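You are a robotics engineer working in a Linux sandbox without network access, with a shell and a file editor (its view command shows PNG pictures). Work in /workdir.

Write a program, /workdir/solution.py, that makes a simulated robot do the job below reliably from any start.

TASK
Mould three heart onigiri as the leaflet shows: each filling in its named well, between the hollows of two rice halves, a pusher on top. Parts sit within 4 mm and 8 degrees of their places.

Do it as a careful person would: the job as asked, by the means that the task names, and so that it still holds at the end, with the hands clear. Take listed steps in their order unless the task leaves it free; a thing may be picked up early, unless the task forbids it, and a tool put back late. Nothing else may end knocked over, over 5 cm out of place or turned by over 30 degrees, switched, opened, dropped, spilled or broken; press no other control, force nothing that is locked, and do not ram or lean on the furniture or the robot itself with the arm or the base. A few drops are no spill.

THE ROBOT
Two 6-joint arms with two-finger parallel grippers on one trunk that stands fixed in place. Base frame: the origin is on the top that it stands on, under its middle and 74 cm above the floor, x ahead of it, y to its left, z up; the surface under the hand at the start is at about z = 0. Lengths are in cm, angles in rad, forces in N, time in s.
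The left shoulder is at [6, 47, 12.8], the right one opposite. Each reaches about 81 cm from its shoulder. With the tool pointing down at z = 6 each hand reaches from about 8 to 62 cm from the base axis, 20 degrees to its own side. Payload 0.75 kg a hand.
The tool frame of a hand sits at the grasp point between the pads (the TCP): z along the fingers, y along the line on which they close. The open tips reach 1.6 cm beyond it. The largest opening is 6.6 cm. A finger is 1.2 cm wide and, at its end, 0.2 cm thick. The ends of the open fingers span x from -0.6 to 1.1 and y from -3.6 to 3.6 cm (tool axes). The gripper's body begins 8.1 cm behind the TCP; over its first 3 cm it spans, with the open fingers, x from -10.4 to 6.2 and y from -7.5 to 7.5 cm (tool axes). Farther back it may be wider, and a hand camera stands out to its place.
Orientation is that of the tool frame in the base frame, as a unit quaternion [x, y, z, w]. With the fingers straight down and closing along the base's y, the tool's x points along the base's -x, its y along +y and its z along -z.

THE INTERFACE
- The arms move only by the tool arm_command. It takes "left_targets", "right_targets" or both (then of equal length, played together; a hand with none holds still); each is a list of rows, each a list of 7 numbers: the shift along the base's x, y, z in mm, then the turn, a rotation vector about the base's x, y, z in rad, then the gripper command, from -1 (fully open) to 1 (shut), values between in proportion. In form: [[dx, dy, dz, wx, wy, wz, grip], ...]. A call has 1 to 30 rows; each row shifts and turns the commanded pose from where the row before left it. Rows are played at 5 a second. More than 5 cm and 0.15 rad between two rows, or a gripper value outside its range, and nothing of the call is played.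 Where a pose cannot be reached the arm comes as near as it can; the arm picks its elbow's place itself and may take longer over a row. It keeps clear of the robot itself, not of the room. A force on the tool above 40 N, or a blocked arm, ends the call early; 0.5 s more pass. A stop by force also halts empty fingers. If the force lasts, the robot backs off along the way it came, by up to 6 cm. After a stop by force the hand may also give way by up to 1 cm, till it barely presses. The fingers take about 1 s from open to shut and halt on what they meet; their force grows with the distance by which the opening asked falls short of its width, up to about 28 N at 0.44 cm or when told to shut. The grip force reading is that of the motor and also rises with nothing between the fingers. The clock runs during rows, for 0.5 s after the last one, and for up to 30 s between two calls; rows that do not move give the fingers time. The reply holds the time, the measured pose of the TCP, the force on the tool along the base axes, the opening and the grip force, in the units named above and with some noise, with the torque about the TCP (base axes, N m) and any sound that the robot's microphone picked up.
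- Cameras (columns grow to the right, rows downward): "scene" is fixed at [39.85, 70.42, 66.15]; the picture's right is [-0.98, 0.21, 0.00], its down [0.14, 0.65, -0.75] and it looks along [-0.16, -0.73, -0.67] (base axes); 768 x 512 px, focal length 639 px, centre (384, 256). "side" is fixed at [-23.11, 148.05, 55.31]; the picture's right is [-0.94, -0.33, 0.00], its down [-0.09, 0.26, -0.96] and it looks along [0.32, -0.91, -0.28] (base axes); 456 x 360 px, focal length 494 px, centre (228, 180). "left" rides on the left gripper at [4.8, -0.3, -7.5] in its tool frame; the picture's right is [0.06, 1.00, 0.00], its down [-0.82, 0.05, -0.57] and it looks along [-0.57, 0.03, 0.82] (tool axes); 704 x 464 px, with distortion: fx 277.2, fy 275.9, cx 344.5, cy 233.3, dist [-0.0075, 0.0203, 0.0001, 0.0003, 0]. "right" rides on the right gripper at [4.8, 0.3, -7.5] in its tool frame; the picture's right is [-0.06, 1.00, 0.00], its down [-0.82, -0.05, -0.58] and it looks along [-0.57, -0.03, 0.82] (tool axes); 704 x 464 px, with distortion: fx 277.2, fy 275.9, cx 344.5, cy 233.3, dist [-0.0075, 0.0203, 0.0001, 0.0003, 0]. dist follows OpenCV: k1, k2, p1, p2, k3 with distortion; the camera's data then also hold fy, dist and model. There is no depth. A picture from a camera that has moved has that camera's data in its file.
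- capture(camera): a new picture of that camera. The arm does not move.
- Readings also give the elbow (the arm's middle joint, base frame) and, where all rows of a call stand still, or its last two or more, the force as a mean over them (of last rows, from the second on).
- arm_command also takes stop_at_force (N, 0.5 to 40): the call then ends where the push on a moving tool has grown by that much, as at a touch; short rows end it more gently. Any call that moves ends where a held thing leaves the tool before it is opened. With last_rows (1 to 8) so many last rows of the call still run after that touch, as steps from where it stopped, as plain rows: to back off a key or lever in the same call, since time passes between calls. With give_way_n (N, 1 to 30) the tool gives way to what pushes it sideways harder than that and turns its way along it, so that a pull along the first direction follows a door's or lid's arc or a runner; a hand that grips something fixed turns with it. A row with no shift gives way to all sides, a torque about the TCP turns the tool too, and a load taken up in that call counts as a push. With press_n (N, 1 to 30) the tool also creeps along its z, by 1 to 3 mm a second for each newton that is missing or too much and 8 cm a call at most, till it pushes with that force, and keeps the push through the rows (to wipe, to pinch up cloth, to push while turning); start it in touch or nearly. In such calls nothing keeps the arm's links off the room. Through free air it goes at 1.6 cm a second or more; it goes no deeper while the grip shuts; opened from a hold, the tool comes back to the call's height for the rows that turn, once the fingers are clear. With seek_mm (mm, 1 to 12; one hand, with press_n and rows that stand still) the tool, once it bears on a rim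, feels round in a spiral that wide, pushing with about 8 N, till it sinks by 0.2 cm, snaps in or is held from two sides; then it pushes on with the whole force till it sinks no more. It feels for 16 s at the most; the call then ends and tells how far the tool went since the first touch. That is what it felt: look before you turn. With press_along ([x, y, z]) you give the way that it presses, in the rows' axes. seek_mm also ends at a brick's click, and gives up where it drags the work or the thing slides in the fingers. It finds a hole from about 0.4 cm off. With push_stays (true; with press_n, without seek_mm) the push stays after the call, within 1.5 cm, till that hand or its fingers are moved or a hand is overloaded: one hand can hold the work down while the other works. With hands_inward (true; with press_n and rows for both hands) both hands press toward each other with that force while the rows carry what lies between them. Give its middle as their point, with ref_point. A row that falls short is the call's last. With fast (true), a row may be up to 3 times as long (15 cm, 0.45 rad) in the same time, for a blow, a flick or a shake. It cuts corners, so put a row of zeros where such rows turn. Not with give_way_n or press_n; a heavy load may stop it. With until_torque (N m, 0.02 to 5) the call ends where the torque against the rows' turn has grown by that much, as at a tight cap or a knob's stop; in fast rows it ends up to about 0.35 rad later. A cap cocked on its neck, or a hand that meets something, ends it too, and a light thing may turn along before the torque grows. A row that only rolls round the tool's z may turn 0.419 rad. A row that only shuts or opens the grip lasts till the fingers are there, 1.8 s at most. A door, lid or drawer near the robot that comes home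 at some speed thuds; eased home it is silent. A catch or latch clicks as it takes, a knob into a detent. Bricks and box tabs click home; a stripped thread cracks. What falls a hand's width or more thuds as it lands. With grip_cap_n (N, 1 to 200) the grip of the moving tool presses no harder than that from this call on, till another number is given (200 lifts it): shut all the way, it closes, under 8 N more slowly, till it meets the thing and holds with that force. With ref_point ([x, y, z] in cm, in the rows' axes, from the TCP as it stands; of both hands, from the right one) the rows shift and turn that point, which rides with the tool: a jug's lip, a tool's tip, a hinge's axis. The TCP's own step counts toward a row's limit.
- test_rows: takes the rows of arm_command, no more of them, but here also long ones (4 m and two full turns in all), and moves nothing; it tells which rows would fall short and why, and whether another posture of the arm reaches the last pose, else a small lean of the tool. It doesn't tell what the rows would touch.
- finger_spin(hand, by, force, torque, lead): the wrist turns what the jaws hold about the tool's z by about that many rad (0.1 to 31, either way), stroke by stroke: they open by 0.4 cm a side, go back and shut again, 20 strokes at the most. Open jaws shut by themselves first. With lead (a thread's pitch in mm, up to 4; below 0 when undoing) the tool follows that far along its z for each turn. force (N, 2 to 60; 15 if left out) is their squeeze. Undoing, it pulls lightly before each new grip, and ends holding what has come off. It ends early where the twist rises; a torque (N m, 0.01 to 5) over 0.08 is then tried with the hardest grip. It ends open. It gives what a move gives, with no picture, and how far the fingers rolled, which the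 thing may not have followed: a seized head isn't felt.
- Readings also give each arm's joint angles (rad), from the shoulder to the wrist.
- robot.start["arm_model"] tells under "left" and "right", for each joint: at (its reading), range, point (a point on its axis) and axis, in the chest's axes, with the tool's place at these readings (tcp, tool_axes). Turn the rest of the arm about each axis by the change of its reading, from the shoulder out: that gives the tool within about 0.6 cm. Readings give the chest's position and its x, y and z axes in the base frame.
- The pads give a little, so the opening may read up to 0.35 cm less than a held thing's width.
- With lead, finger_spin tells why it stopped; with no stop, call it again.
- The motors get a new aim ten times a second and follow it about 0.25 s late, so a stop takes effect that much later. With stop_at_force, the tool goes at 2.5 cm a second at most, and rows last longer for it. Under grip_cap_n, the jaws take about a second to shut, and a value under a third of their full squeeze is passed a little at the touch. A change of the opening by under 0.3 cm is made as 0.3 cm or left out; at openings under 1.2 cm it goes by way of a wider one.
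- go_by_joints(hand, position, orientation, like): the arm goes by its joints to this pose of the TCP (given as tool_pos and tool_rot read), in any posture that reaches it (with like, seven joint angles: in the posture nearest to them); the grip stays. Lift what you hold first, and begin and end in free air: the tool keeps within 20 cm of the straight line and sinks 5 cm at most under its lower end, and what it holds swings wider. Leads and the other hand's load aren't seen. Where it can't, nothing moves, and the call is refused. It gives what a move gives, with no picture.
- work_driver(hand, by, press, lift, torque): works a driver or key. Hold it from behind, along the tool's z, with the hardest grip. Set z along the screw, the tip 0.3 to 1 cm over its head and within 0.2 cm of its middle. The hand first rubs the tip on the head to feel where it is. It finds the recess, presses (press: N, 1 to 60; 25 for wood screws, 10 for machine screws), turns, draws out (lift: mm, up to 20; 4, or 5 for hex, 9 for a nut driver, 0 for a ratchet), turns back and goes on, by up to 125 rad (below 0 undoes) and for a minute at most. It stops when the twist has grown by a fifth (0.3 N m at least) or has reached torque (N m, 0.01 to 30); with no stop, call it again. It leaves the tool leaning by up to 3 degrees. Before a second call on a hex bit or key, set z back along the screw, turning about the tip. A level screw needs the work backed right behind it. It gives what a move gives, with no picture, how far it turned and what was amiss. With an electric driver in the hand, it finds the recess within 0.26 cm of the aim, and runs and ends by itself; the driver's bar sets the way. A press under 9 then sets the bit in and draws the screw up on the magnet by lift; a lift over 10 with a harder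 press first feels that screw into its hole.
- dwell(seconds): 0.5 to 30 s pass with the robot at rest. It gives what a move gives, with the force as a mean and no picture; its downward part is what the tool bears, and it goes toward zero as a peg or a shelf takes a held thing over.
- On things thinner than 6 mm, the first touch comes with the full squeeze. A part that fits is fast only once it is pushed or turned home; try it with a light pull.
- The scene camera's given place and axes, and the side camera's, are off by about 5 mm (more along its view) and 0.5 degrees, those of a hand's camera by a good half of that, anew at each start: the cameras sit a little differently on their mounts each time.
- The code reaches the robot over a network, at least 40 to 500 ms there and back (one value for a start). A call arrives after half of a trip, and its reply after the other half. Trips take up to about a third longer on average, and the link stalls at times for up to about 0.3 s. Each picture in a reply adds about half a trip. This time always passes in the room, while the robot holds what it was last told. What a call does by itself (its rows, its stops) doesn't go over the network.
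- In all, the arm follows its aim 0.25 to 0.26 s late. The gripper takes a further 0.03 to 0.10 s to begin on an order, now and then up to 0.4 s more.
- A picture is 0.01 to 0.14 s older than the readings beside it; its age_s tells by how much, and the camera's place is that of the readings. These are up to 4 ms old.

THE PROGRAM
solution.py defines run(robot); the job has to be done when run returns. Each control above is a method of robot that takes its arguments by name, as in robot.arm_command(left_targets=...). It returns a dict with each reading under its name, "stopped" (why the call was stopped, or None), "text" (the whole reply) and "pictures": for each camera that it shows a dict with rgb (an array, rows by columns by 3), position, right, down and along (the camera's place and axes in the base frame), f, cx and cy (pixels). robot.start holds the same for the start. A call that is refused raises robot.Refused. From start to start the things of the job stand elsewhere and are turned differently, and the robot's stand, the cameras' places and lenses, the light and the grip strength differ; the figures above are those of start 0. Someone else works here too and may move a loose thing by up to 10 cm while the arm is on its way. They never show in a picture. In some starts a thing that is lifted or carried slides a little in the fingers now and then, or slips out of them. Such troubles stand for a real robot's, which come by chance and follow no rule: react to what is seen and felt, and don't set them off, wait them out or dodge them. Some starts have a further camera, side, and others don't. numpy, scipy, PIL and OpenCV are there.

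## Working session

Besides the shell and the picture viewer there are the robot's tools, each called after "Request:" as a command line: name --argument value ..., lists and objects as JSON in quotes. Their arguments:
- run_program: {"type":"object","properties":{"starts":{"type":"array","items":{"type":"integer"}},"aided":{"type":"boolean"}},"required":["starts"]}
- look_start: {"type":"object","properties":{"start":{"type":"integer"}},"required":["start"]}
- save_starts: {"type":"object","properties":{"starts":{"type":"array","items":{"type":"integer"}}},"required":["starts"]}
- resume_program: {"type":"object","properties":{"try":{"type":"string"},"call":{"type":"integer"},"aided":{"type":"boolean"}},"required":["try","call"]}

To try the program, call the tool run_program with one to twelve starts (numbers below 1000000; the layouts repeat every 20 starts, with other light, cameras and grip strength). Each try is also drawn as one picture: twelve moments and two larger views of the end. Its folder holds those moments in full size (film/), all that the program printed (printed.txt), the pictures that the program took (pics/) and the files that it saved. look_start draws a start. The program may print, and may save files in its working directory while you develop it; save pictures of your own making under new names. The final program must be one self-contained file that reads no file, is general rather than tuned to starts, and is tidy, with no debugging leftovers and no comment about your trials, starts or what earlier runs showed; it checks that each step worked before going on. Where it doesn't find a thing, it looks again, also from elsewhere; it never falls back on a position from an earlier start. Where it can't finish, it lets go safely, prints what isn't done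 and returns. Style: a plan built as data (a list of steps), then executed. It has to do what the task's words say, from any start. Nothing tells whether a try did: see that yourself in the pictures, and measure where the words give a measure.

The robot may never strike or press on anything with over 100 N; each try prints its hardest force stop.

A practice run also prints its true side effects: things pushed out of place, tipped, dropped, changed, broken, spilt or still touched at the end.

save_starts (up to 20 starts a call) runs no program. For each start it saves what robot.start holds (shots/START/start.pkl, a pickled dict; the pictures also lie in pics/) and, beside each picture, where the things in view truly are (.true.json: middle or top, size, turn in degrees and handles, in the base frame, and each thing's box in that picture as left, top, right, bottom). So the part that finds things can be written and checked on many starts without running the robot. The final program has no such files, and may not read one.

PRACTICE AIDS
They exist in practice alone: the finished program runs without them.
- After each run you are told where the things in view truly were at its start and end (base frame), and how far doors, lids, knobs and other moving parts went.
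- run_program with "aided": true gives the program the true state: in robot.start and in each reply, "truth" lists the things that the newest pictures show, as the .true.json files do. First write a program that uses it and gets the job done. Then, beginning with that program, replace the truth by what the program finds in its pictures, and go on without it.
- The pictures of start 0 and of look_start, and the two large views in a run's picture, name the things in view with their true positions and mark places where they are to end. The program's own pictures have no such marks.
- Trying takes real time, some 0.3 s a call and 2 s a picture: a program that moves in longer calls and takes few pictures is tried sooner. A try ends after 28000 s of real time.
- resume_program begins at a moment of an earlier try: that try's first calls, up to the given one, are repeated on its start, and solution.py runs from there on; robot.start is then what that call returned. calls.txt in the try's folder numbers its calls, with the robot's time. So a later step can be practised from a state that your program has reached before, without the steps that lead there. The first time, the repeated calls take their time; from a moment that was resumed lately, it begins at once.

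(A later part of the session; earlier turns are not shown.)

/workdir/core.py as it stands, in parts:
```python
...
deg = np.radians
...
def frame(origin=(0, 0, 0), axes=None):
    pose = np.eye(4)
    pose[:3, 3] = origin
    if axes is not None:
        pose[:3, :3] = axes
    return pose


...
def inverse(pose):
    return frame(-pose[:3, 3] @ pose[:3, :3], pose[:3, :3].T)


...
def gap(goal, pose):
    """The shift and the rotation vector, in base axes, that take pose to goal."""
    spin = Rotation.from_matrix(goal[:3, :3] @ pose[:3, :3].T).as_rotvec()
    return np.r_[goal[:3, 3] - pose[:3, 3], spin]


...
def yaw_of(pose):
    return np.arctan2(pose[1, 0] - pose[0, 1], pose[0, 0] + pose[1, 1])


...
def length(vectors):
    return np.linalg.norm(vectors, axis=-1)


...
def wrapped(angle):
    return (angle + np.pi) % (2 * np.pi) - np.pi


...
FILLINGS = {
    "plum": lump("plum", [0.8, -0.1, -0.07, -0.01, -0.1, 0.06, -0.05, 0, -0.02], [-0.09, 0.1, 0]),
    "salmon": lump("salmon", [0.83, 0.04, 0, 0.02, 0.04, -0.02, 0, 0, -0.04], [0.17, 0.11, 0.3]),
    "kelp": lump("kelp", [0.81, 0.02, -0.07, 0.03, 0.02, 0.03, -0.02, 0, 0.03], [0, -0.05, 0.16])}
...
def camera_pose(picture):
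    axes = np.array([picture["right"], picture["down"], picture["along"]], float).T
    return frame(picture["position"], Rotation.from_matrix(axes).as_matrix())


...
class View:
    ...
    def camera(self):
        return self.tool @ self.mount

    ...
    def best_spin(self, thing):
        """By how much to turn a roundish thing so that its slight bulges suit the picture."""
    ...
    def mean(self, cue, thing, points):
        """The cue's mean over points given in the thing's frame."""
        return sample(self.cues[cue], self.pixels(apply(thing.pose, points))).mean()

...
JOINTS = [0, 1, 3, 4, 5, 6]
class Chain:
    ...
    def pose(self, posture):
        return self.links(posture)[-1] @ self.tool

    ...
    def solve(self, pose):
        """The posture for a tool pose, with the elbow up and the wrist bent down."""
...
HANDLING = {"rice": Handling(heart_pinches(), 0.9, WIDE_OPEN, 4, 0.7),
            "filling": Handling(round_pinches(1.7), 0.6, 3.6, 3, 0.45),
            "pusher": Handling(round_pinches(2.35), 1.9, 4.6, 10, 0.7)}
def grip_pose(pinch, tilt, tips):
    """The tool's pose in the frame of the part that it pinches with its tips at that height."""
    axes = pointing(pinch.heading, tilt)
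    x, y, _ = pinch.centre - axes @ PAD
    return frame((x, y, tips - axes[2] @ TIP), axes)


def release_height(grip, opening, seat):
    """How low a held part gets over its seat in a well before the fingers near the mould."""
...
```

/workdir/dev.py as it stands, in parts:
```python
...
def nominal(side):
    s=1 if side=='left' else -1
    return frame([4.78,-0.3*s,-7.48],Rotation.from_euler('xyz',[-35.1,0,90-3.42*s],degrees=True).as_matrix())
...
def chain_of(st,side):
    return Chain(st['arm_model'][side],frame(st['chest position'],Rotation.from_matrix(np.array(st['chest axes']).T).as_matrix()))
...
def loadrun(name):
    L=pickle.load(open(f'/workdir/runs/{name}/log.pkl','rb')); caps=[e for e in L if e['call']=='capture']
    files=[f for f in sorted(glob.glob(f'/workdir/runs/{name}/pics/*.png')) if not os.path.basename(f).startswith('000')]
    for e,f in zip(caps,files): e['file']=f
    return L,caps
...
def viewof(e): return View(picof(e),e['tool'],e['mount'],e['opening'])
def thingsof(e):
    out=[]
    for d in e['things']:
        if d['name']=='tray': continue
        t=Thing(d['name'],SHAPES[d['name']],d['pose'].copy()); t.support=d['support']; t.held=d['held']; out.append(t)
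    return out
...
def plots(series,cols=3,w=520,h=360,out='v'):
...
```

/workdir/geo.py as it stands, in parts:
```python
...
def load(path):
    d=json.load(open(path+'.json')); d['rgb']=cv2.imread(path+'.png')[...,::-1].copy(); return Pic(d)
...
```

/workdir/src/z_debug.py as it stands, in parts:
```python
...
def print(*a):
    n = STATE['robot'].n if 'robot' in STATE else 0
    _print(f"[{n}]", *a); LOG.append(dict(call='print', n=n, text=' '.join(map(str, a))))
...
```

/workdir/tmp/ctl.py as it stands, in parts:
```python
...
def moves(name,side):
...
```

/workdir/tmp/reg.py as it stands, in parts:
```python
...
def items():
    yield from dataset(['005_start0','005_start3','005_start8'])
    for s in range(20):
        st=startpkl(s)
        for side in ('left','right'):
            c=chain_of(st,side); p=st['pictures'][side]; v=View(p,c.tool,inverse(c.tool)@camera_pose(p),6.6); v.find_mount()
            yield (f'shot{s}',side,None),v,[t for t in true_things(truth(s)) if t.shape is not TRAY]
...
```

View /workdir/start0/pics/000_scene.png

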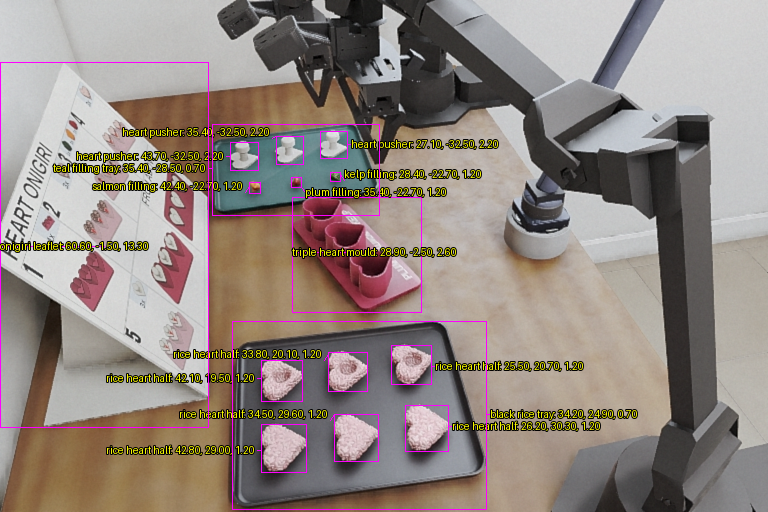

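View /workdir/tmp/leaf.png

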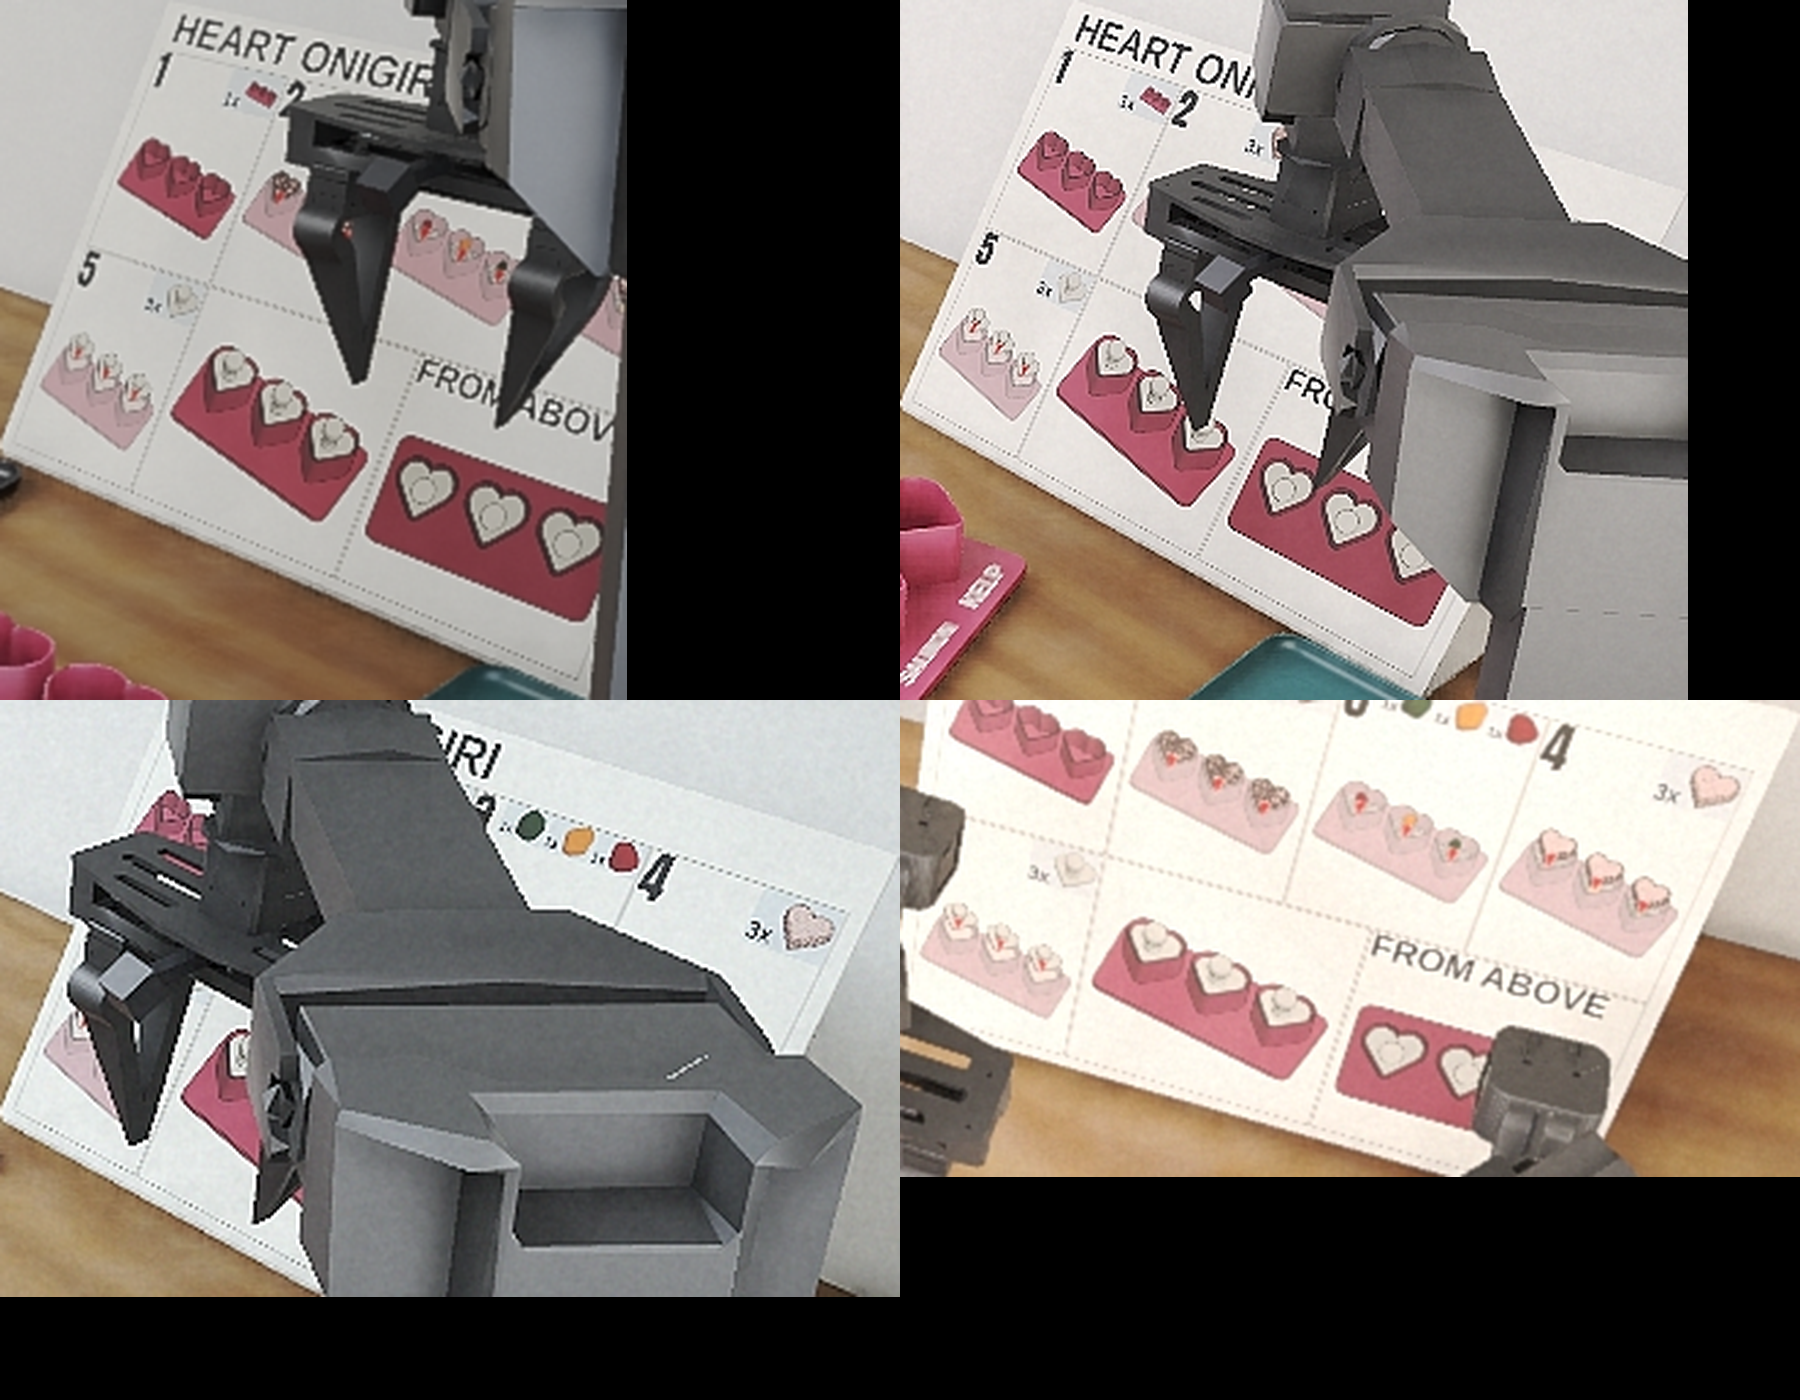

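```bash
cd /workdir && cat > tmp/c2.py <<'E'
import sys; sys.path.insert(0,'.'); sys.path.insert(0,'tmp')
from ctl import *
np.set_printoptions(precision=1)
name,side,lo,hi=sys.argv[1],sys.argv[2],int(sys.argv[3]),int(sys.argv[4])
for m in moves(name,side):
    if lo<=m['n']<=hi:
        f=lambda v:' '.join('%+4.0f'%(x*1e3) for x in v)
        print(m['n'],'want',f(m['target']-m['q0']),'| aim',f(m['aim']-m['aim0']),'| got',f(m['q']-m['q0']),'| lag',f((m['q']-m['aim'])[:3]),'| miss',' '.join('%+.2f'%x for x in m['miss'][:3]),m['rows'])
E
python tmp/c2.py 008_start13 left 375 402
```

```text
375 want   -4   -9   +5   +8  -15   -4 | aim   -6  -40   +0   +8  -21   -9 | got   -5  -11   +0   +7  -14   -3 | lag   +4  +32  +18 | miss +0.19 -0.07 +0.21 2
376 want   +1   +5   +0   +4   +7   -5 | aim   +4  +40   +0   +3  +18   -4 | got   +0   +9   +0   +6   +9   -2 | lag   +1   +1  +18 | miss -0.06 +0.07 -0.14 2
377 want   +1   -3   +0   -3   -2   -2 | aim   +1  -37   +0   -4  -11   -0 | got   +0   -2   +0   -6   +0   -2 | lag   -0  +36  +18 | miss +0.02 +0.10 -0.04 2
381 want   +2  -55  -28  +16  +83  -21 | aim   +0  -57  -38  +16  +88  -24 | got   +2  -56  -29  +16  +85  -23 | lag   +2  +34  +25 | miss +0.02 +0.00 +0.08 4
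385 want  -34 +182 -214  -11  +24  -30 | aim  -38 +182 -214  -13  +24  -30 | got  -31 +174 -200  -12  +17  -26 | lag   +4   -5  +46 | miss -0.23 +0.12 -0.04 6
387 want   -5  +20  +16   +4  -36   -3 | aim   -5  +18  +35   +7  -47   -2 | got   -5  +28   +5   +2  -30   -2 | lag   +4   +5  +15 | miss +0.08 -0.11 -0.11 3
388 want   -0   -3   +0   +3   +7   -1 | aim   +0  -34   +0   +2  +20   -1 | got   -2   +0   +0   +5  +11   -4 | lag   +2  +39  +15 | miss +0.01 +0.10 -0.16 2
389 want   +2   -3   +0   -3   -4   +3 | aim   +3   -1   +0   -4  -12   +6 | got   +0   -1   +0   +0   -5   +0 | lag   -1  +39  +15 | miss +0.04 +0.00 -0.09 2
391 want   +1  -10  +11   -2  -12   +3 | aim   +0   -9   +0   -0  -13   +1 | got   +0   +0   +2   -2   -6   +0 | lag   -1  +48  +17 | miss +0.08 -0.04 -0.25 2
392 want   +1   -5   +0   +1   +5   +2 | aim   +0   +1   +0   +3  +19   +0 | got   +0   -4   +3   +2   +7   +0 | lag   -1  +42  +20 | miss -0.02 +0.13 -0.16 2
393 want   +1   -2   +0   -1   -6   +3 | aim   +1   -2   +0   -3  -15   +1 | got   +2   -3   +0   -4  -10   +6 | lag   +0  +41  +20 | miss +0.02 -0.08 +0.05 2
395 want   -2   -7  +12   +4  -10   -4 | aim   -4   +0   +0   +5  -13   -6 | got   -2   +0   +2   +4  -11   +0 | lag   +2  +41  +22 | miss +0.12 -0.22 -0.02 2
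396 want   +2   +0   +0   -4  +13   -1 | aim   +5   +0   +0   -7  +23   +1 | got   +0   -2   +0   +0  +14   -6 | lag   -3  +39  +22 | miss +0.02 +0.03 +0.10 2
398 want   -1   -5  +11   +4  -14   -0 | aim   -5   +0   +0   +9  -24   -3 | got   +0   +0   +0   +5  -14   +0 | lag   +3  +39  +22 | miss +0.02 -0.26 +0.05 2
399 want   -1   +0   +0   -1  +13   -1 | aim   -0   +0   +0   -3  +23   -1 | got   -2   +0   +0   +0  +16   -1 | lag   +1  +39  +22 | miss +0.01 +0.08 -0.01 2
400 want   +1   +0   +0   -1   -3   +0 | aim   +4   +0   +0   -0  -12   +0 | got   -2   -2   +0   -3   +0   -4 | lag   -4  +37  +22 | miss +0.16 +0.13 +0.10 2
402 want   +2  -25  -57   +0  +84   -3 | aim   +0  -30  -72   +1  +97   -7 | got   +2  -24  -59   +3  +80   -2 | lag   -2  +43  +36 | miss +0.00 -0.14 +0.02 4
```

```bash
cd /workdir && cat > tmp/c3.py <<'E'
import sys; sys.path.insert(0,'.'); sys.path.insert(0,'tmp')
from ctl import *
np.set_printoptions(precision=3)
L,caps=loadrun('008_start13')
print(caps[5]['r'].keys()); print(caps[5]['pic']); print({k:v for k,v in [e for e in L if e['call']=='arm_command'][20]['r'].items() if k not in('truth','text')})
print(L[0]['start']['arm_model']['left'], L[0]['start']['chest axes'], L[0]['start']['chest position'])
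for s in (3,5,7,10,13,24):
  L,caps=loadrun(f'008_start{s}'); st=L[0]['start']
  for side in ('left','right'):
    c=chain_of(st,side); nm=inverse(c.tool)@camera_pose(L[0]['pics'][side]); D=[];C=[];T=[]; last=None
    for e in L:
        if e['call']=='arm_command' and side+'_targets' in e['kw']:
            r=e['r']; q=np.array(r[side+'_joint angles'])[JOINTS]; P=frame(r[side+'_tool_pos'],Rotation.from_quat(r[side+'_tool_rot']).as_matrix())
            D.append(gap(P,c.pose(q))); last=(q,P)
        elif e['call']=='capture' and e['kw']['camera']==side and last:
            K=camera_pose(e['pic'])@inverse(nm); C.append(gap(K,c.pose(last[0]))); T.append(gap(K,last[1]))
    print(s,side,'tool-FK',np.mean(D,0)[:3],np.std(D,0)[:3],'| cam-FK',np.mean(C,0)[:3],np.std(C,0)[:3],'| cam-tool',np.mean(T,0)[:3],np.std(T,0)[:3], np.std(T,0)[3:])
E
python tmp/c3.py
```

```text
dict_keys(['stopped', 'text', 'taken', 'truth'])
{'position': array([44.08, 19.7 , 11.63]), 'right': array([ 0.733, -0.678,  0.052]), 'down': array([-0.668, -0.703,  0.244]), 'along': array([-0.129, -0.214, -0.968]), 'f': 277.2, 'cx': 344.5, 'cy': 233.3, 'fy': 275.9, 'dist': array([-0.007,  0.02 ,  0.   ,  0.   ,  0.   ]), 'model': 'radial', 'age_s': 0.041}
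{'stopped': None, 'time_s': 52.8, 'left_tool_pos': [32.28, 0.97, 12.64], 'left_tool_rot': [0.908, -0.376, 0.171, 0.066], 'left_contact_force': [-4.2, 9.0, -2.8], 'left_mean force': [-4.35, 9.38, -1.95], 'left_ft_torque': [0.04, -0.04, 0.04], 'left_grip_width': 4.65, 'left_gripper_force': 3.5, 'left_joint angles': [1.098, 0.391, 0.0, 1.415, -0.143, 0.988, -2.772], 'left_elbow': [13.7, 31.94, 38.3], 'right_tool_pos': [24.78, -42.15, 18.12], 'right_tool_rot': [0.001, 1.0, -0.003, 0.013], 'right_contact_force': [1.2, -0.2, -0.8], 'right_mean force': [1.33, 0.33, 0.05], 'right_ft_torque': [-0.01, -0.02, -0.03], 'right_grip_width': 6.6, 'right_gripper_force': 0.0, 'right_joint angles': [0.265, -0.56, 0.0, 2.241, -0.012, 1.436, 0.269], 'right_elbow': [-4.5, -49.89, 41.38], "left joints allow a turn about the tool's z of": [0.175, -5.76], 'chest position': [0.01, 0.01, 12.78], 'chest axes': [[1.0, 0.0, 0.0], [0.0, 1.0, 0.0], [0.0, 0.0, 1.0]]}
{'at': [0.92729, 0.41103, 0.0, 1.02957, -0.00017, 1.71548, 0.92642], 'range': [[-3.05433, 3.05433], [-1.81514, 1.22173], [0.0, 0.0], [0.03491, 3.10669], [-3.05433, 3.05433], [-1.8326, 2.19911], [-3.05433, 3.05433]], 'point': [[6.0, 47.0, -4.8], [6.0, 47.0, 0.0], [6.0, 47.0, 0.0], [16.47, 33.04, 25.12], [28.37, 17.18, 27.72], [34.32, 9.25, 29.02], [34.23, 9.37, 18.54]], 'axis': [[0.0, 0.0, -1.0], [0.8, 0.6, 0.0], [0.0, 0.0, 0.0], [0.8, 0.6, 0.0], [-0.5949, 0.7932, -0.1298], [0.8, 0.6, 0.0002], [0.0086, -0.0118, 0.9999]], 'slides': [False, False, False, False, False, False, False], 'tcp': [34.15, 9.48, 9.05], 'tool_axes': [[-1.0, -0.0001, 0.0078], [0.0, 0.9999, 0.0118], [-0.0078, 0.0118, -0.9999]]} [[1.0, 0.0, 0.0], [0.0, 1.0, 0.0], [0.0, 0.0, 1.0]] [0.01, 0.01, 12.78]
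3 left tool-FK [ 0.014  0.001 -0.013] [0.032 0.024 0.036] | cam-FK [-0.009 -0.098  0.001] [0.059 0.043 0.035] | cam-tool [-0.028 -0.102  0.014] [0.056 0.04  0.017] [0.001 0.001 0.001]
3 right tool-FK [ 0.011  0.002 -0.015] [0.03  0.024 0.038] | cam-FK [-0.015  0.027  0.006] [0.046 0.035 0.038] | cam-tool [-0.026  0.024  0.025] [0.041 0.034 0.018] [0.001 0.001 0.001]
5 left tool-FK [-0.01   0.011 -0.019] [0.032 0.026 0.037] | cam-FK [ 0.054 -0.013 -0.015] [0.039 0.04  0.045] | cam-tool [ 0.065 -0.027  0.006] [0.025 0.035 0.029] [0.002 0.002 0.001]
5 right tool-FK [-0.015  0.006 -0.012] [0.031 0.028 0.03 ] | cam-FK [-0.064 -0.014 -0.017] [0.034 0.049 0.032] | cam-tool [-0.049 -0.015 -0.003] [0.034 0.045 0.02 ] [0.002 0.002 0.001]
7 left tool-FK [ 0.003 -0.008 -0.003] [0.03  0.029 0.035] | cam-FK [ 0.012  0.079 -0.013] [0.055 0.039 0.034] | cam-tool [ 0.01   0.086 -0.009] [0.041 0.026 0.02 ] [0.001 0.001 0.001]
7 right tool-FK [-0.004 -0.012  0.016] [0.029 0.027 0.034] | cam-FK [ 0.028 -0.002 -0.009] [0.056 0.049 0.038] | cam-tool [ 0.033  0.008 -0.023] [0.042 0.038 0.022] [0.001 0.001 0.001]
10 left tool-FK [ 0.005 -0.012 -0.002] [0.032 0.026 0.034] | cam-FK [-0.023 -0.02  -0.012] [0.056 0.039 0.032] | cam-tool [-0.024 -0.006 -0.006] [0.056 0.032 0.022] [0.001 0.001 0.001]
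10 right tool-FK [-0.006 -0.011 -0.007] [0.03  0.025 0.037] | cam-FK [-0.001  0.018 -0.017] [0.024 0.026 0.036] | cam-tool [ 0.008  0.03  -0.009] [0.016 0.021 0.02 ] [0.001 0.001 0.001]
13 left tool-FK [-0.017 -0.01   0.017] [0.03  0.026 0.035] | cam-FK [-0.121  0.133 -0.004] [0.064 0.067 0.036] | cam-tool [-0.107  0.142 -0.016] [0.059 0.061 0.021] [0.001 0.001 0.001]
13 right tool-FK [-0.004 -0.008  0.02 ] [0.027 0.023 0.034] | cam-FK [ 0.014 -0.008  0.001] [0.027 0.024 0.037] | cam-tool [ 0.02   0.    -0.018] [0.013 0.014 0.016] [0.001 0.001 0.001]
24 left tool-FK [-0.003 -0.012 -0.01 ] [0.031 0.027 0.031] | cam-FK [-0.014 -0.073 -0.022] [0.063 0.049 0.034] | cam-tool [-0.013 -0.061 -0.009] [0.046 0.041 0.022] [0.001 0.001 0.001]
24 right tool-FK [-0.01  -0.006  0.   ] [0.028 0.025 0.032] | cam-FK [-0.035 -0.    -0.01 ] [0.032 0.035 0.036] | cam-tool [-0.023  0.007 -0.004] [0.02  0.024 0.018] [0.001 0.001 0.001]
```

```bash
cd /workdir && cat > tmp/c3.py <<'E'
import sys; sys.path.insert(0,'.'); sys.path.insert(0,'tmp')
from ctl import *
np.set_printoptions(precision=3)
def tp(r,side): return frame(r[side+'_tool_pos'],Rotation.from_quat(r[side+'_tool_rot']).as_matrix())
for s in (3,5,7,10,13,24):
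  L,caps=loadrun(f'008_start{s}'); st=L[0]['start']
  for side in ('left','right'):
    c=chain_of(st,side); nm=inverse(c.tool)@camera_pose(L[0]['pics'][side]); nm2=inverse(tp(st,side))@camera_pose(L[0]['pics'][side]); D=[];C=[];T=[]; last=None
    for e in L:
        if e['call']=='arm_command' and side+'_targets' in e['kw']:
            last=tp(e['r'],side)
        elif e['call']=='capture' and e['kw']['camera']==side and last is not None:
            T.append(gap(inverse(last)@camera_pose(e['pic']),nominal(side)))
    T=np.array(T)
    print(s,side[0],'model-start',gap(c.tool,tp(st,side))[:3],'nm',gap(nm,nominal(side)),'nm2',gap(nm2,nominal(side))[:3],'| later',np.median(T,0),T.std(0)[:3],abs(T-np.median(T,0)).max(0)[:3])
E
python tmp/c3.py
```

```text
3 l model-start [-0.02  0.01  0.02] nm [-0.04  -0.059  0.033 -0.001  0.    -0.   ] nm2 [-0.005 -0.05   0.023] | later [ 0.007  0.059  0.03   0.    -0.     0.   ] [0.061 0.035 0.026] [0.14  0.087 0.056]
3 r model-start [-0.01 -0.01  0.02] nm [-0.017  0.032 -0.016 -0.001  0.     0.   ] nm2 [-0.006  0.024 -0.035] | later [-0.016 -0.016 -0.044 -0.     0.     0.   ] [0.024 0.023 0.018] [0.077 0.065 0.04 ]
5 l model-start [ 0.02 -0.01  0.03] nm [-0.093  0.022  0.013 -0.     0.002  0.001] nm2 [-0.125  0.015 -0.025] | later [-0.062 -0.059  0.018 -0.002  0.     0.001] [0.051 0.066 0.03 ] [0.113 0.175 0.146]
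5 r model-start [ 0.   -0.01  0.02] nm [ 0.01   0.01  -0.045 -0.     0.002  0.002] nm2 [ 0.01  -0.001 -0.065] | later [-0.026 -0.022 -0.044  0.     0.     0.002] [0.025 0.027 0.016] [0.06  0.067 0.072]
7 l model-start [ 0.   -0.01  0.  ] nm [-0.008  0.052 -0.    -0.    -0.     0.   ] nm2 [-0.015  0.045 -0.004] | later [-0.089  0.019 -0.01   0.    -0.     0.   ] [0.043 0.038 0.024] [0.115 0.086 0.056]
7 r model-start [ 0.    0.01 -0.01] nm [-0.012 -0.066 -0.046 -0.     0.     0.001] nm2 [-0.025 -0.046 -0.044] | later [-0.01  -0.008 -0.025 -0.     0.     0.001] [0.023 0.022 0.023] [0.081 0.058 0.131]
10 l model-start [-0.006  0.023  0.01 ] nm [ 0.01  -0.055 -0.004 -0.001 -0.     0.001] nm2 [ 0.015 -0.04  -0.014] | later [ 0.01   0.006  0.001 -0.    -0.     0.   ] [0.04  0.036 0.02 ] [0.086 0.085 0.065]
10 r model-start [-0.002  0.005 -0.01 ] nm [-0.023 -0.011 -0.055 -0.001 -0.     0.001] nm2 [-0.02  -0.011 -0.045] | later [-0.024 -0.022 -0.048  0.     0.     0.001] [0.024 0.021 0.02 ] [0.057 0.045 0.085]
13 l model-start [ 0.    0.02 -0.01] nm [ 0.048  0.078  0.024 -0.001  0.001 -0.002] nm2 [0.035 0.1   0.026] | later [-0.107 -0.015  0.01   0.001 -0.    -0.001] [0.053 0.046 0.02 ] [0.114 0.116 0.056]
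13 r model-start [ 0.01  0.   -0.03] nm [-0.025 -0.026 -0.062 -0.001  0.    -0.001] nm2 [-0.04  -0.011 -0.035] | later [-0.025 -0.001 -0.046  0.001  0.    -0.001] [0.017 0.026 0.016] [0.046 0.068 0.04 ]
24 l model-start [0.005 0.003 0.   ] nm [-0.049 -0.046 -0.02   0.001  0.001 -0.003] nm2 [-0.05  -0.055 -0.016] | later [ 0.004 -0.008 -0.007  0.     0.001 -0.003] [0.047 0.034 0.024] [0.117 0.099 0.082]
24 r model-start [-0.013 -0.008  0.   ] nm [-0.003 -0.004 -0.04   0.001  0.001 -0.003] nm2 [ 0.004 -0.011 -0.044] | later [-0.024 -0.01  -0.047  0.     0.001 -0.003] [0.022 0.017 0.02 ] [0.073 0.046 0.062]
```

```bash
cd /workdir && cat > tmp/c4.py <<'E'
import sys; sys.path.insert(0,'.'); sys.path.insert(0,'tmp')
from dev import *
def tp(r,side): return frame(r[side+'_tool_pos'],Rotation.from_quat(r[side+'_tool_rot']).as_matrix())
def data(name,side):
    L,caps=loadrun(name); c=chain_of(L[0]['start'],side); out=[]; prev=None
    for e in L:
        if e['call']!='arm_command' or side+'_targets' not in e['kw']: continue
        q=c.solve(tp(e['r'],side)); qr=np.array(e['r'][side+'_joint angles'])[JOINTS]
        aim=e.get('aim',prev and prev['aim']); way=e.get('way',prev and prev['way'])
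        if prev and prev['aim'] is not None and 'aim' in e:
            out.append(dict(n=e['n'],q0=prev['q'],q=q,qr=qr,aim0=prev['aim'],aim=aim,way0=prev['way'],way=way,where=e['where'],target=e['target'],lag=e['lag'],rows=len(e['kw'][side+'_targets'])))
        prev=dict(q=q,aim=aim,way=way)
    return out
if __name__=='__main__':
    S=[]
    names=sys.argv[1:]
    for j in range(6):
        a=[];b=[];c=[]
        for name in names:
            for side in ('left','right'):
                for m in data(name,side):
                    if 'settle' not in m['where']: continue
                    da=(m['aim']-m['aim0'])[j]; dq=(m['q']-m['q0'])[j]; w=m['way'][j]
                    if abs(m['aim']-m['aim0']).max()>0.06: continue
                    if da==0: c.append((np.random.rand()*2-3,dq*1e3*w))
                    elif m['way0'][j]==w: a.append((da*w*1e3,dq*w*1e3))
                    else: b.append(((m['target']-m['q0'])[j]*w*1e3,dq*w*1e3))
        sets=[np.array([p for p in x if -5<p[0]<20 and -10<p[1]<30]).T for x in (a,b,c)]
        S.append((f'joint {j}',sets))
    plots(S,3,600,480)
E
python tmp/c4.py 008_start3 008_start5 008_start7 008_start10 008_start13 008_start24
```

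```text
(no output)
```

View /workdir/tmp/v.png

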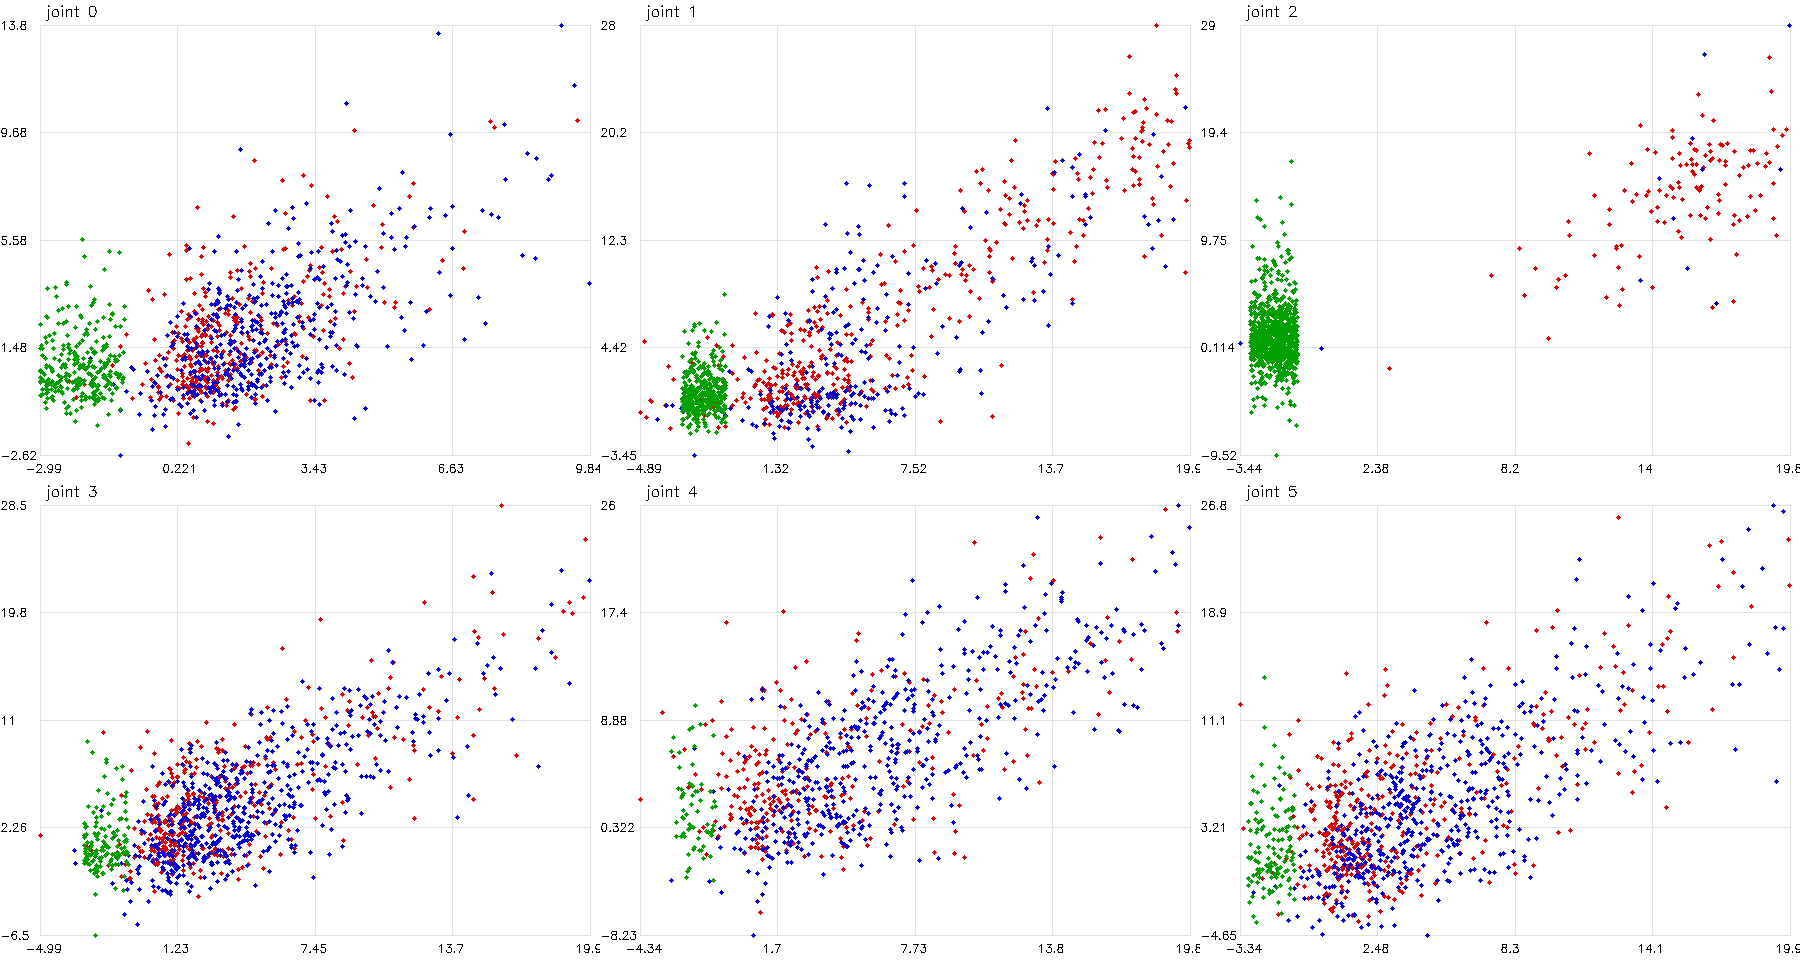

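```bash
cd /workdir && python - <<'E'
import json
d=json.load(open('shots/3/pics/000_scene.true.json'))
print({k:v for k,v in d.items() if k!='things'})
for t in d['things']:
    if any(w in t['name'] for w in ('filling','mould')): print(t)
E
grep -E "==|filling|mould" tmp/layouts.txt | cut -c1-90 | awk '/==/{printf "\n%s ",$2} /filling \[|mould/{printf "| %s %s%s y%s",$1,$(NF-7),$(NF-6),$(NF-1)}' ; echo; cat tmp/fyaw.py
```

```text
{'time_s': 0.0}
{'name': 'triple heart mould', 'centre': [31.9, -1.7, 2.6], 'size': [23.2, 10.4, 5.1], 'yaw': -88.0, 'tilt': 0, 'foot_top_z': [0.0, 5.1], 'box': [273, 221, 382, 340]}
{'name': 'plum filling', 'centre': [35.4, -22.7, 1.2], 'size': [1.8, 1.7, 1.6], 'yaw': -90.0, 'tilt': 0, 'foot_top_z': [0.4, 2.0], 'box': [267, 205, 277, 215]}
{'name': 'salmon filling', 'centre': [42.4, -22.7, 1.2], 'size': [1.8, 1.7, 1.6], 'yaw': -90.0, 'tilt': 0, 'foot_top_z': [0.4, 2.0], 'box': [226, 212, 237, 223]}
{'name': 'kelp filling', 'centre': [28.4, -22.7, 1.2], 'size': [1.8, 1.7, 1.6], 'yaw': -90.0, 'tilt': 0, 'foot_top_z': [0.4, 2.0], 'box': [306, 198, 316, 207]}
{'name': 'teal filling tray', 'centre': [35.4, -28.5, 0.7], 'size': [23.0, 28.0, 1.3], 'yaw': -90.0, 'tilt': 0, 'foot_top_z': [0.0, 1.3], 'box': [180, 155, 356, 246]}

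0 | kelp [28.4,-22.7, y-90.0| plum [35.4,-22.7, y-90.0| salmon [42.4,-22.7, y-90.0| triple [28.9,-2.5, y-70.0
1 | kelp [28.1,-23.1, y-93.0| plum [35.1,-23.4, y-93.0| salmon [42.1,-23.8, y-93.0| triple [32.5,0.9, y-150.0
2 | kelp [27.9,-23.3, y-97.0| plum [34.8,-24.2, y-97.0| salmon [41.7,-25.0, y-97.0| triple [33.7,-2.8, y-80.0
3 | kelp [28.4,-22.7, y-90.0| plum [35.4,-22.7, y-90.0| salmon [42.4,-22.7, y-90.0| triple [31.9,-1.7, y-88.0
4 | kelp [27.4,-23.6, y-88.0| plum [34.4,-23.4, y-88.0| salmon [41.4,-23.1, y-88.0| triple [28.7,-2.3, y42.0
5 | kelp [28.4,-22.7, y-90.0| plum [35.4,-22.7, y-90.0| salmon [42.4,-22.7, y-90.0| triple [26.9,-2.5, y-91.0
6 | kelp [28.4,-22.7, y-90.0| plum [35.4,-22.7, y-90.0| salmon [42.4,-22.7, y-90.0| triple [28.7,-2.5, y-96.0
7 | kelp [28.4,-22.7, y-90.0| plum [36.5,-24.2, y-54.0| salmon [42.4,-22.7, y-90.0| triple [34.9,-2.8, y-93.0
8 | kelp [27.6,-24.5, y-89.0| plum [34.6,-24.4, y-89.0| salmon [41.6,-24.3, y-89.0| triple [31.2,-3.5, y170.0
9 | kelp [26.8,-23.3, y-86.0| plum [33.8,-22.8, y-86.0| salmon [40.8,-22.3, y-86.0| triple [33.2,-1.6, y-77.0
10 | kelp [28.4,-22.7, y-90.0| plum [35.8,-23.8, y76.0| salmon [42.4,-22.7, y-90.0| triple [31.7,-0.6, y15.0
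11 | kelp [26.4,-23.0, y-87.0| plum [33.4,-22.6, y-87.0| salmon [40.4,-22.2, y-87.0| triple [29.6,-1.2, y-88.0
12 | kelp [25.9,-23.2, y-85.0| plum [32.9,-22.5, y-85.0| salmon [39.9,-21.9, y-85.0| triple [33.9,0.9, y-29.0
13 | kelp [26.9,-22.9, y-87.0| plum [33.4,-24.1, y-102.0| salmon [40.9,-22.1, y-87.0| triple [29.9,-1.9, y-178.0
14 | kelp [28.4,-22.7, y-90.0| plum [35.4,-22.7, y-90.0| salmon [42.4,-22.7, y-90.0| triple [32.2,-3.2, y-82.0
15 | kelp [28.4,-22.7, y-90.0| plum [35.4,-22.7, y-90.0| salmon [42.4,-22.7, y-90.0| triple [28.1,-1.5, y-82.0
16 | kelp [25.9,-28.4, y-84.0| plum [32.9,-27.7, y-84.0| salmon [39.9,-27.0, y-84.0| triple [36.4,-6.2, y-78.0
17 | kelp [26.5,-23.0, y-87.0| plum [33.5,-22.6, y-87.0| salmon [40.5,-22.2, y-87.0| triple [36.9,-2.5, y-89.0
18 | kelp [27.9,-22.6, y-95.0| plum [34.8,-23.2, y-95.0| salmon [41.8,-23.7, y-95.0| triple [32.7,-3.0, y-90.0
19 | kelp [27.9,-23.2, y-90.0| plum [34.9,-23.2, y-90.0| salmon [41.9,-23.2, y-90.0| triple [37.0,-0.2, y-91.0
from dev import *
data=pickle.load(open('tmp/fcal.pkl','rb'))
for name in FILLINGS:
    print(name)
    for s,i,n,pose,pic,tool,mount,op,ng,dbt in data:
        if n!=name or length(pose[:3,3]-(tool@mount)[:3,3])>13 or op<3: continue
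        v=View(pic,tool,mount,op); res=[]
        for yaw in range(0,360,10):
            t=Thing(n,FILLINGS[n],pose@upright(0,0,0,deg(yaw)))
            rows,m,_=v.measure([t],[],7); A=np.c_[rows[:,6:8],np.ones(len(m))]
            if len(m)<10: break
            x=np.linalg.lstsq(A,m,rcond=None)[0]; res.append((np.mean(np.minimum(abs(m-A@x),2)),yaw,x[:2]))
        if not res: continue
        b=min(res,key=lambda r:r[0]); print('  (%d:%d n%d yaw%d %.2f/%.2f d%.2f)'%(s,i,len(m),(b[1]+180)%360-180,b[0],res[0][0],length(b[2]-res[0][2])),end='')
    print()
```

```bash
cd /workdir && cat > tmp/fy2.py <<'E'
import sys; sys.path.insert(0,'.')
from dev import *
for s in (3,5,7,10,13,24):
    L,caps=loadrun(f'008_start{s}'); out=[]
    for i,e in enumerate(caps):
        if 'pick' not in e['where'] or not e['step'] or e['step'][0] not in FILLINGS or e['in_hand'] is not None or not 3<e['opening']: continue
        n=e['step'][0]; T=[t for t in e['r']['truth'] if t['name'].startswith(n)]; P=[t for t in thingsof(e) if t.name==n]
        if not T or not P: continue
        v=viewof(e); sp=v.best_spin(P[0])
        out.append('%s:%d(%.0fcm)'%(n[0],round(np.degrees(wrapped(yaw_of(P[0].pose)+sp-deg(T[0]['yaw'])))),length(P[0].at-v.camera[:3,3])))
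    print(s,' '.join(out))
E
python tmp/fy2.py; python - <<'E'
import sys; sys.path.insert(0,'/workdir')
from dev import *
h=HANDLING['filling']
for tilt in (0,5,10,15,20,25,30):
    print(tilt,' '.join('%.1f'%release_height(grip_pose(p,deg(tilt),h.tips),1.7+h.release,1.8) for p in h.pinches))
E
```

```text
3 p:4(19cm) p:-7(13cm) p:-6(11cm) s:-5(20cm) s:-4(13cm) s:-3(11cm) k:-4(20cm) k:-3(13cm) k:8(11cm)
5 p:0(19cm) p:-11(13cm) p:-11(11cm) p:-11(11cm) p:-11(11cm) p:-11(11cm) s:-5(19cm) s:-6(13cm) s:-6(11cm) s:-6(11cm) k:-1(19cm) k:-1(13cm) k:-2(11cm)
7 p:0(19cm) p:-1(13cm) p:-1(10cm) s:-9(19cm) s:-10(12cm) s:-10(10cm) k:4(19cm) k:-5(13cm) k:-4(10cm)
10 p:-4(19cm) p:1(13cm) p:1(11cm) p:2(11cm) s:-13(19cm) s:-14(13cm) s:77(11cm) k:-9(19cm) k:-10(13cm) k:-21(11cm)
13 p:2(19cm) p:1(14cm) p:1(12cm) s:-8(20cm) s:-8(14cm) s:-8(12cm) k:-1(20cm) k:-1(13cm) k:-2(12cm)
24 p:-6(19cm) p:-4(13cm) p:-4(11cm) s:-8(19cm) s:2(13cm) s:1(11cm) k:2(19cm) k:-2(13cm) k:-2(11cm) k:-2(11cm)
0 3.5 3.8 3.8 3.5 3.6 3.8 3.6 3.8 3.6 3.5 3.8 3.8 3.5 3.8 3.8 3.5 3.8 3.8 3.6 3.8 3.8 3.5 3.8 3.8
5 3.7 3.7 3.7 3.4 3.8 3.8 3.7 3.8 3.8 3.4 3.7 3.7 3.7 3.8 3.8 3.5 3.5 3.7 3.4 3.7 3.5 3.5 3.8 3.8
10 3.7 3.5 3.4 3.5 3.9 3.9 3.9 3.9 3.9 3.5 3.4 3.5 3.7 3.9 3.9 3.6 3.4 3.4 3.1 3.4 3.4 3.6 3.9 3.9
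15 3.8 3.7 3.4 3.5 3.9 3.9 3.9 3.9 3.9 3.5 3.4 3.7 3.8 3.9 3.9 3.7 3.4 3.4 2.9 3.4 3.4 3.7 3.9 3.9
20 4.0 3.7 3.4 3.6 4.0 4.1 4.0 4.1 4.0 3.6 3.4 3.7 4.0 4.0 4.0 3.7 3.3 3.1 2.8 3.1 3.3 3.7 4.0 4.0
25 4.0 3.8 3.6 3.7 4.0 4.1 4.0 4.1 4.0 3.7 3.6 3.8 4.0 4.1 4.0 3.8 3.4 3.0 2.9 3.0 3.4 3.8 4.0 4.1
30 4.1 3.9 3.7 3.8 4.1 4.2 4.1 4.2 4.1 3.8 3.7 3.9 4.1 4.2 4.1 3.9 3.5 3.3 3.2 3.3 3.5 3.9 4.1 4.2
```

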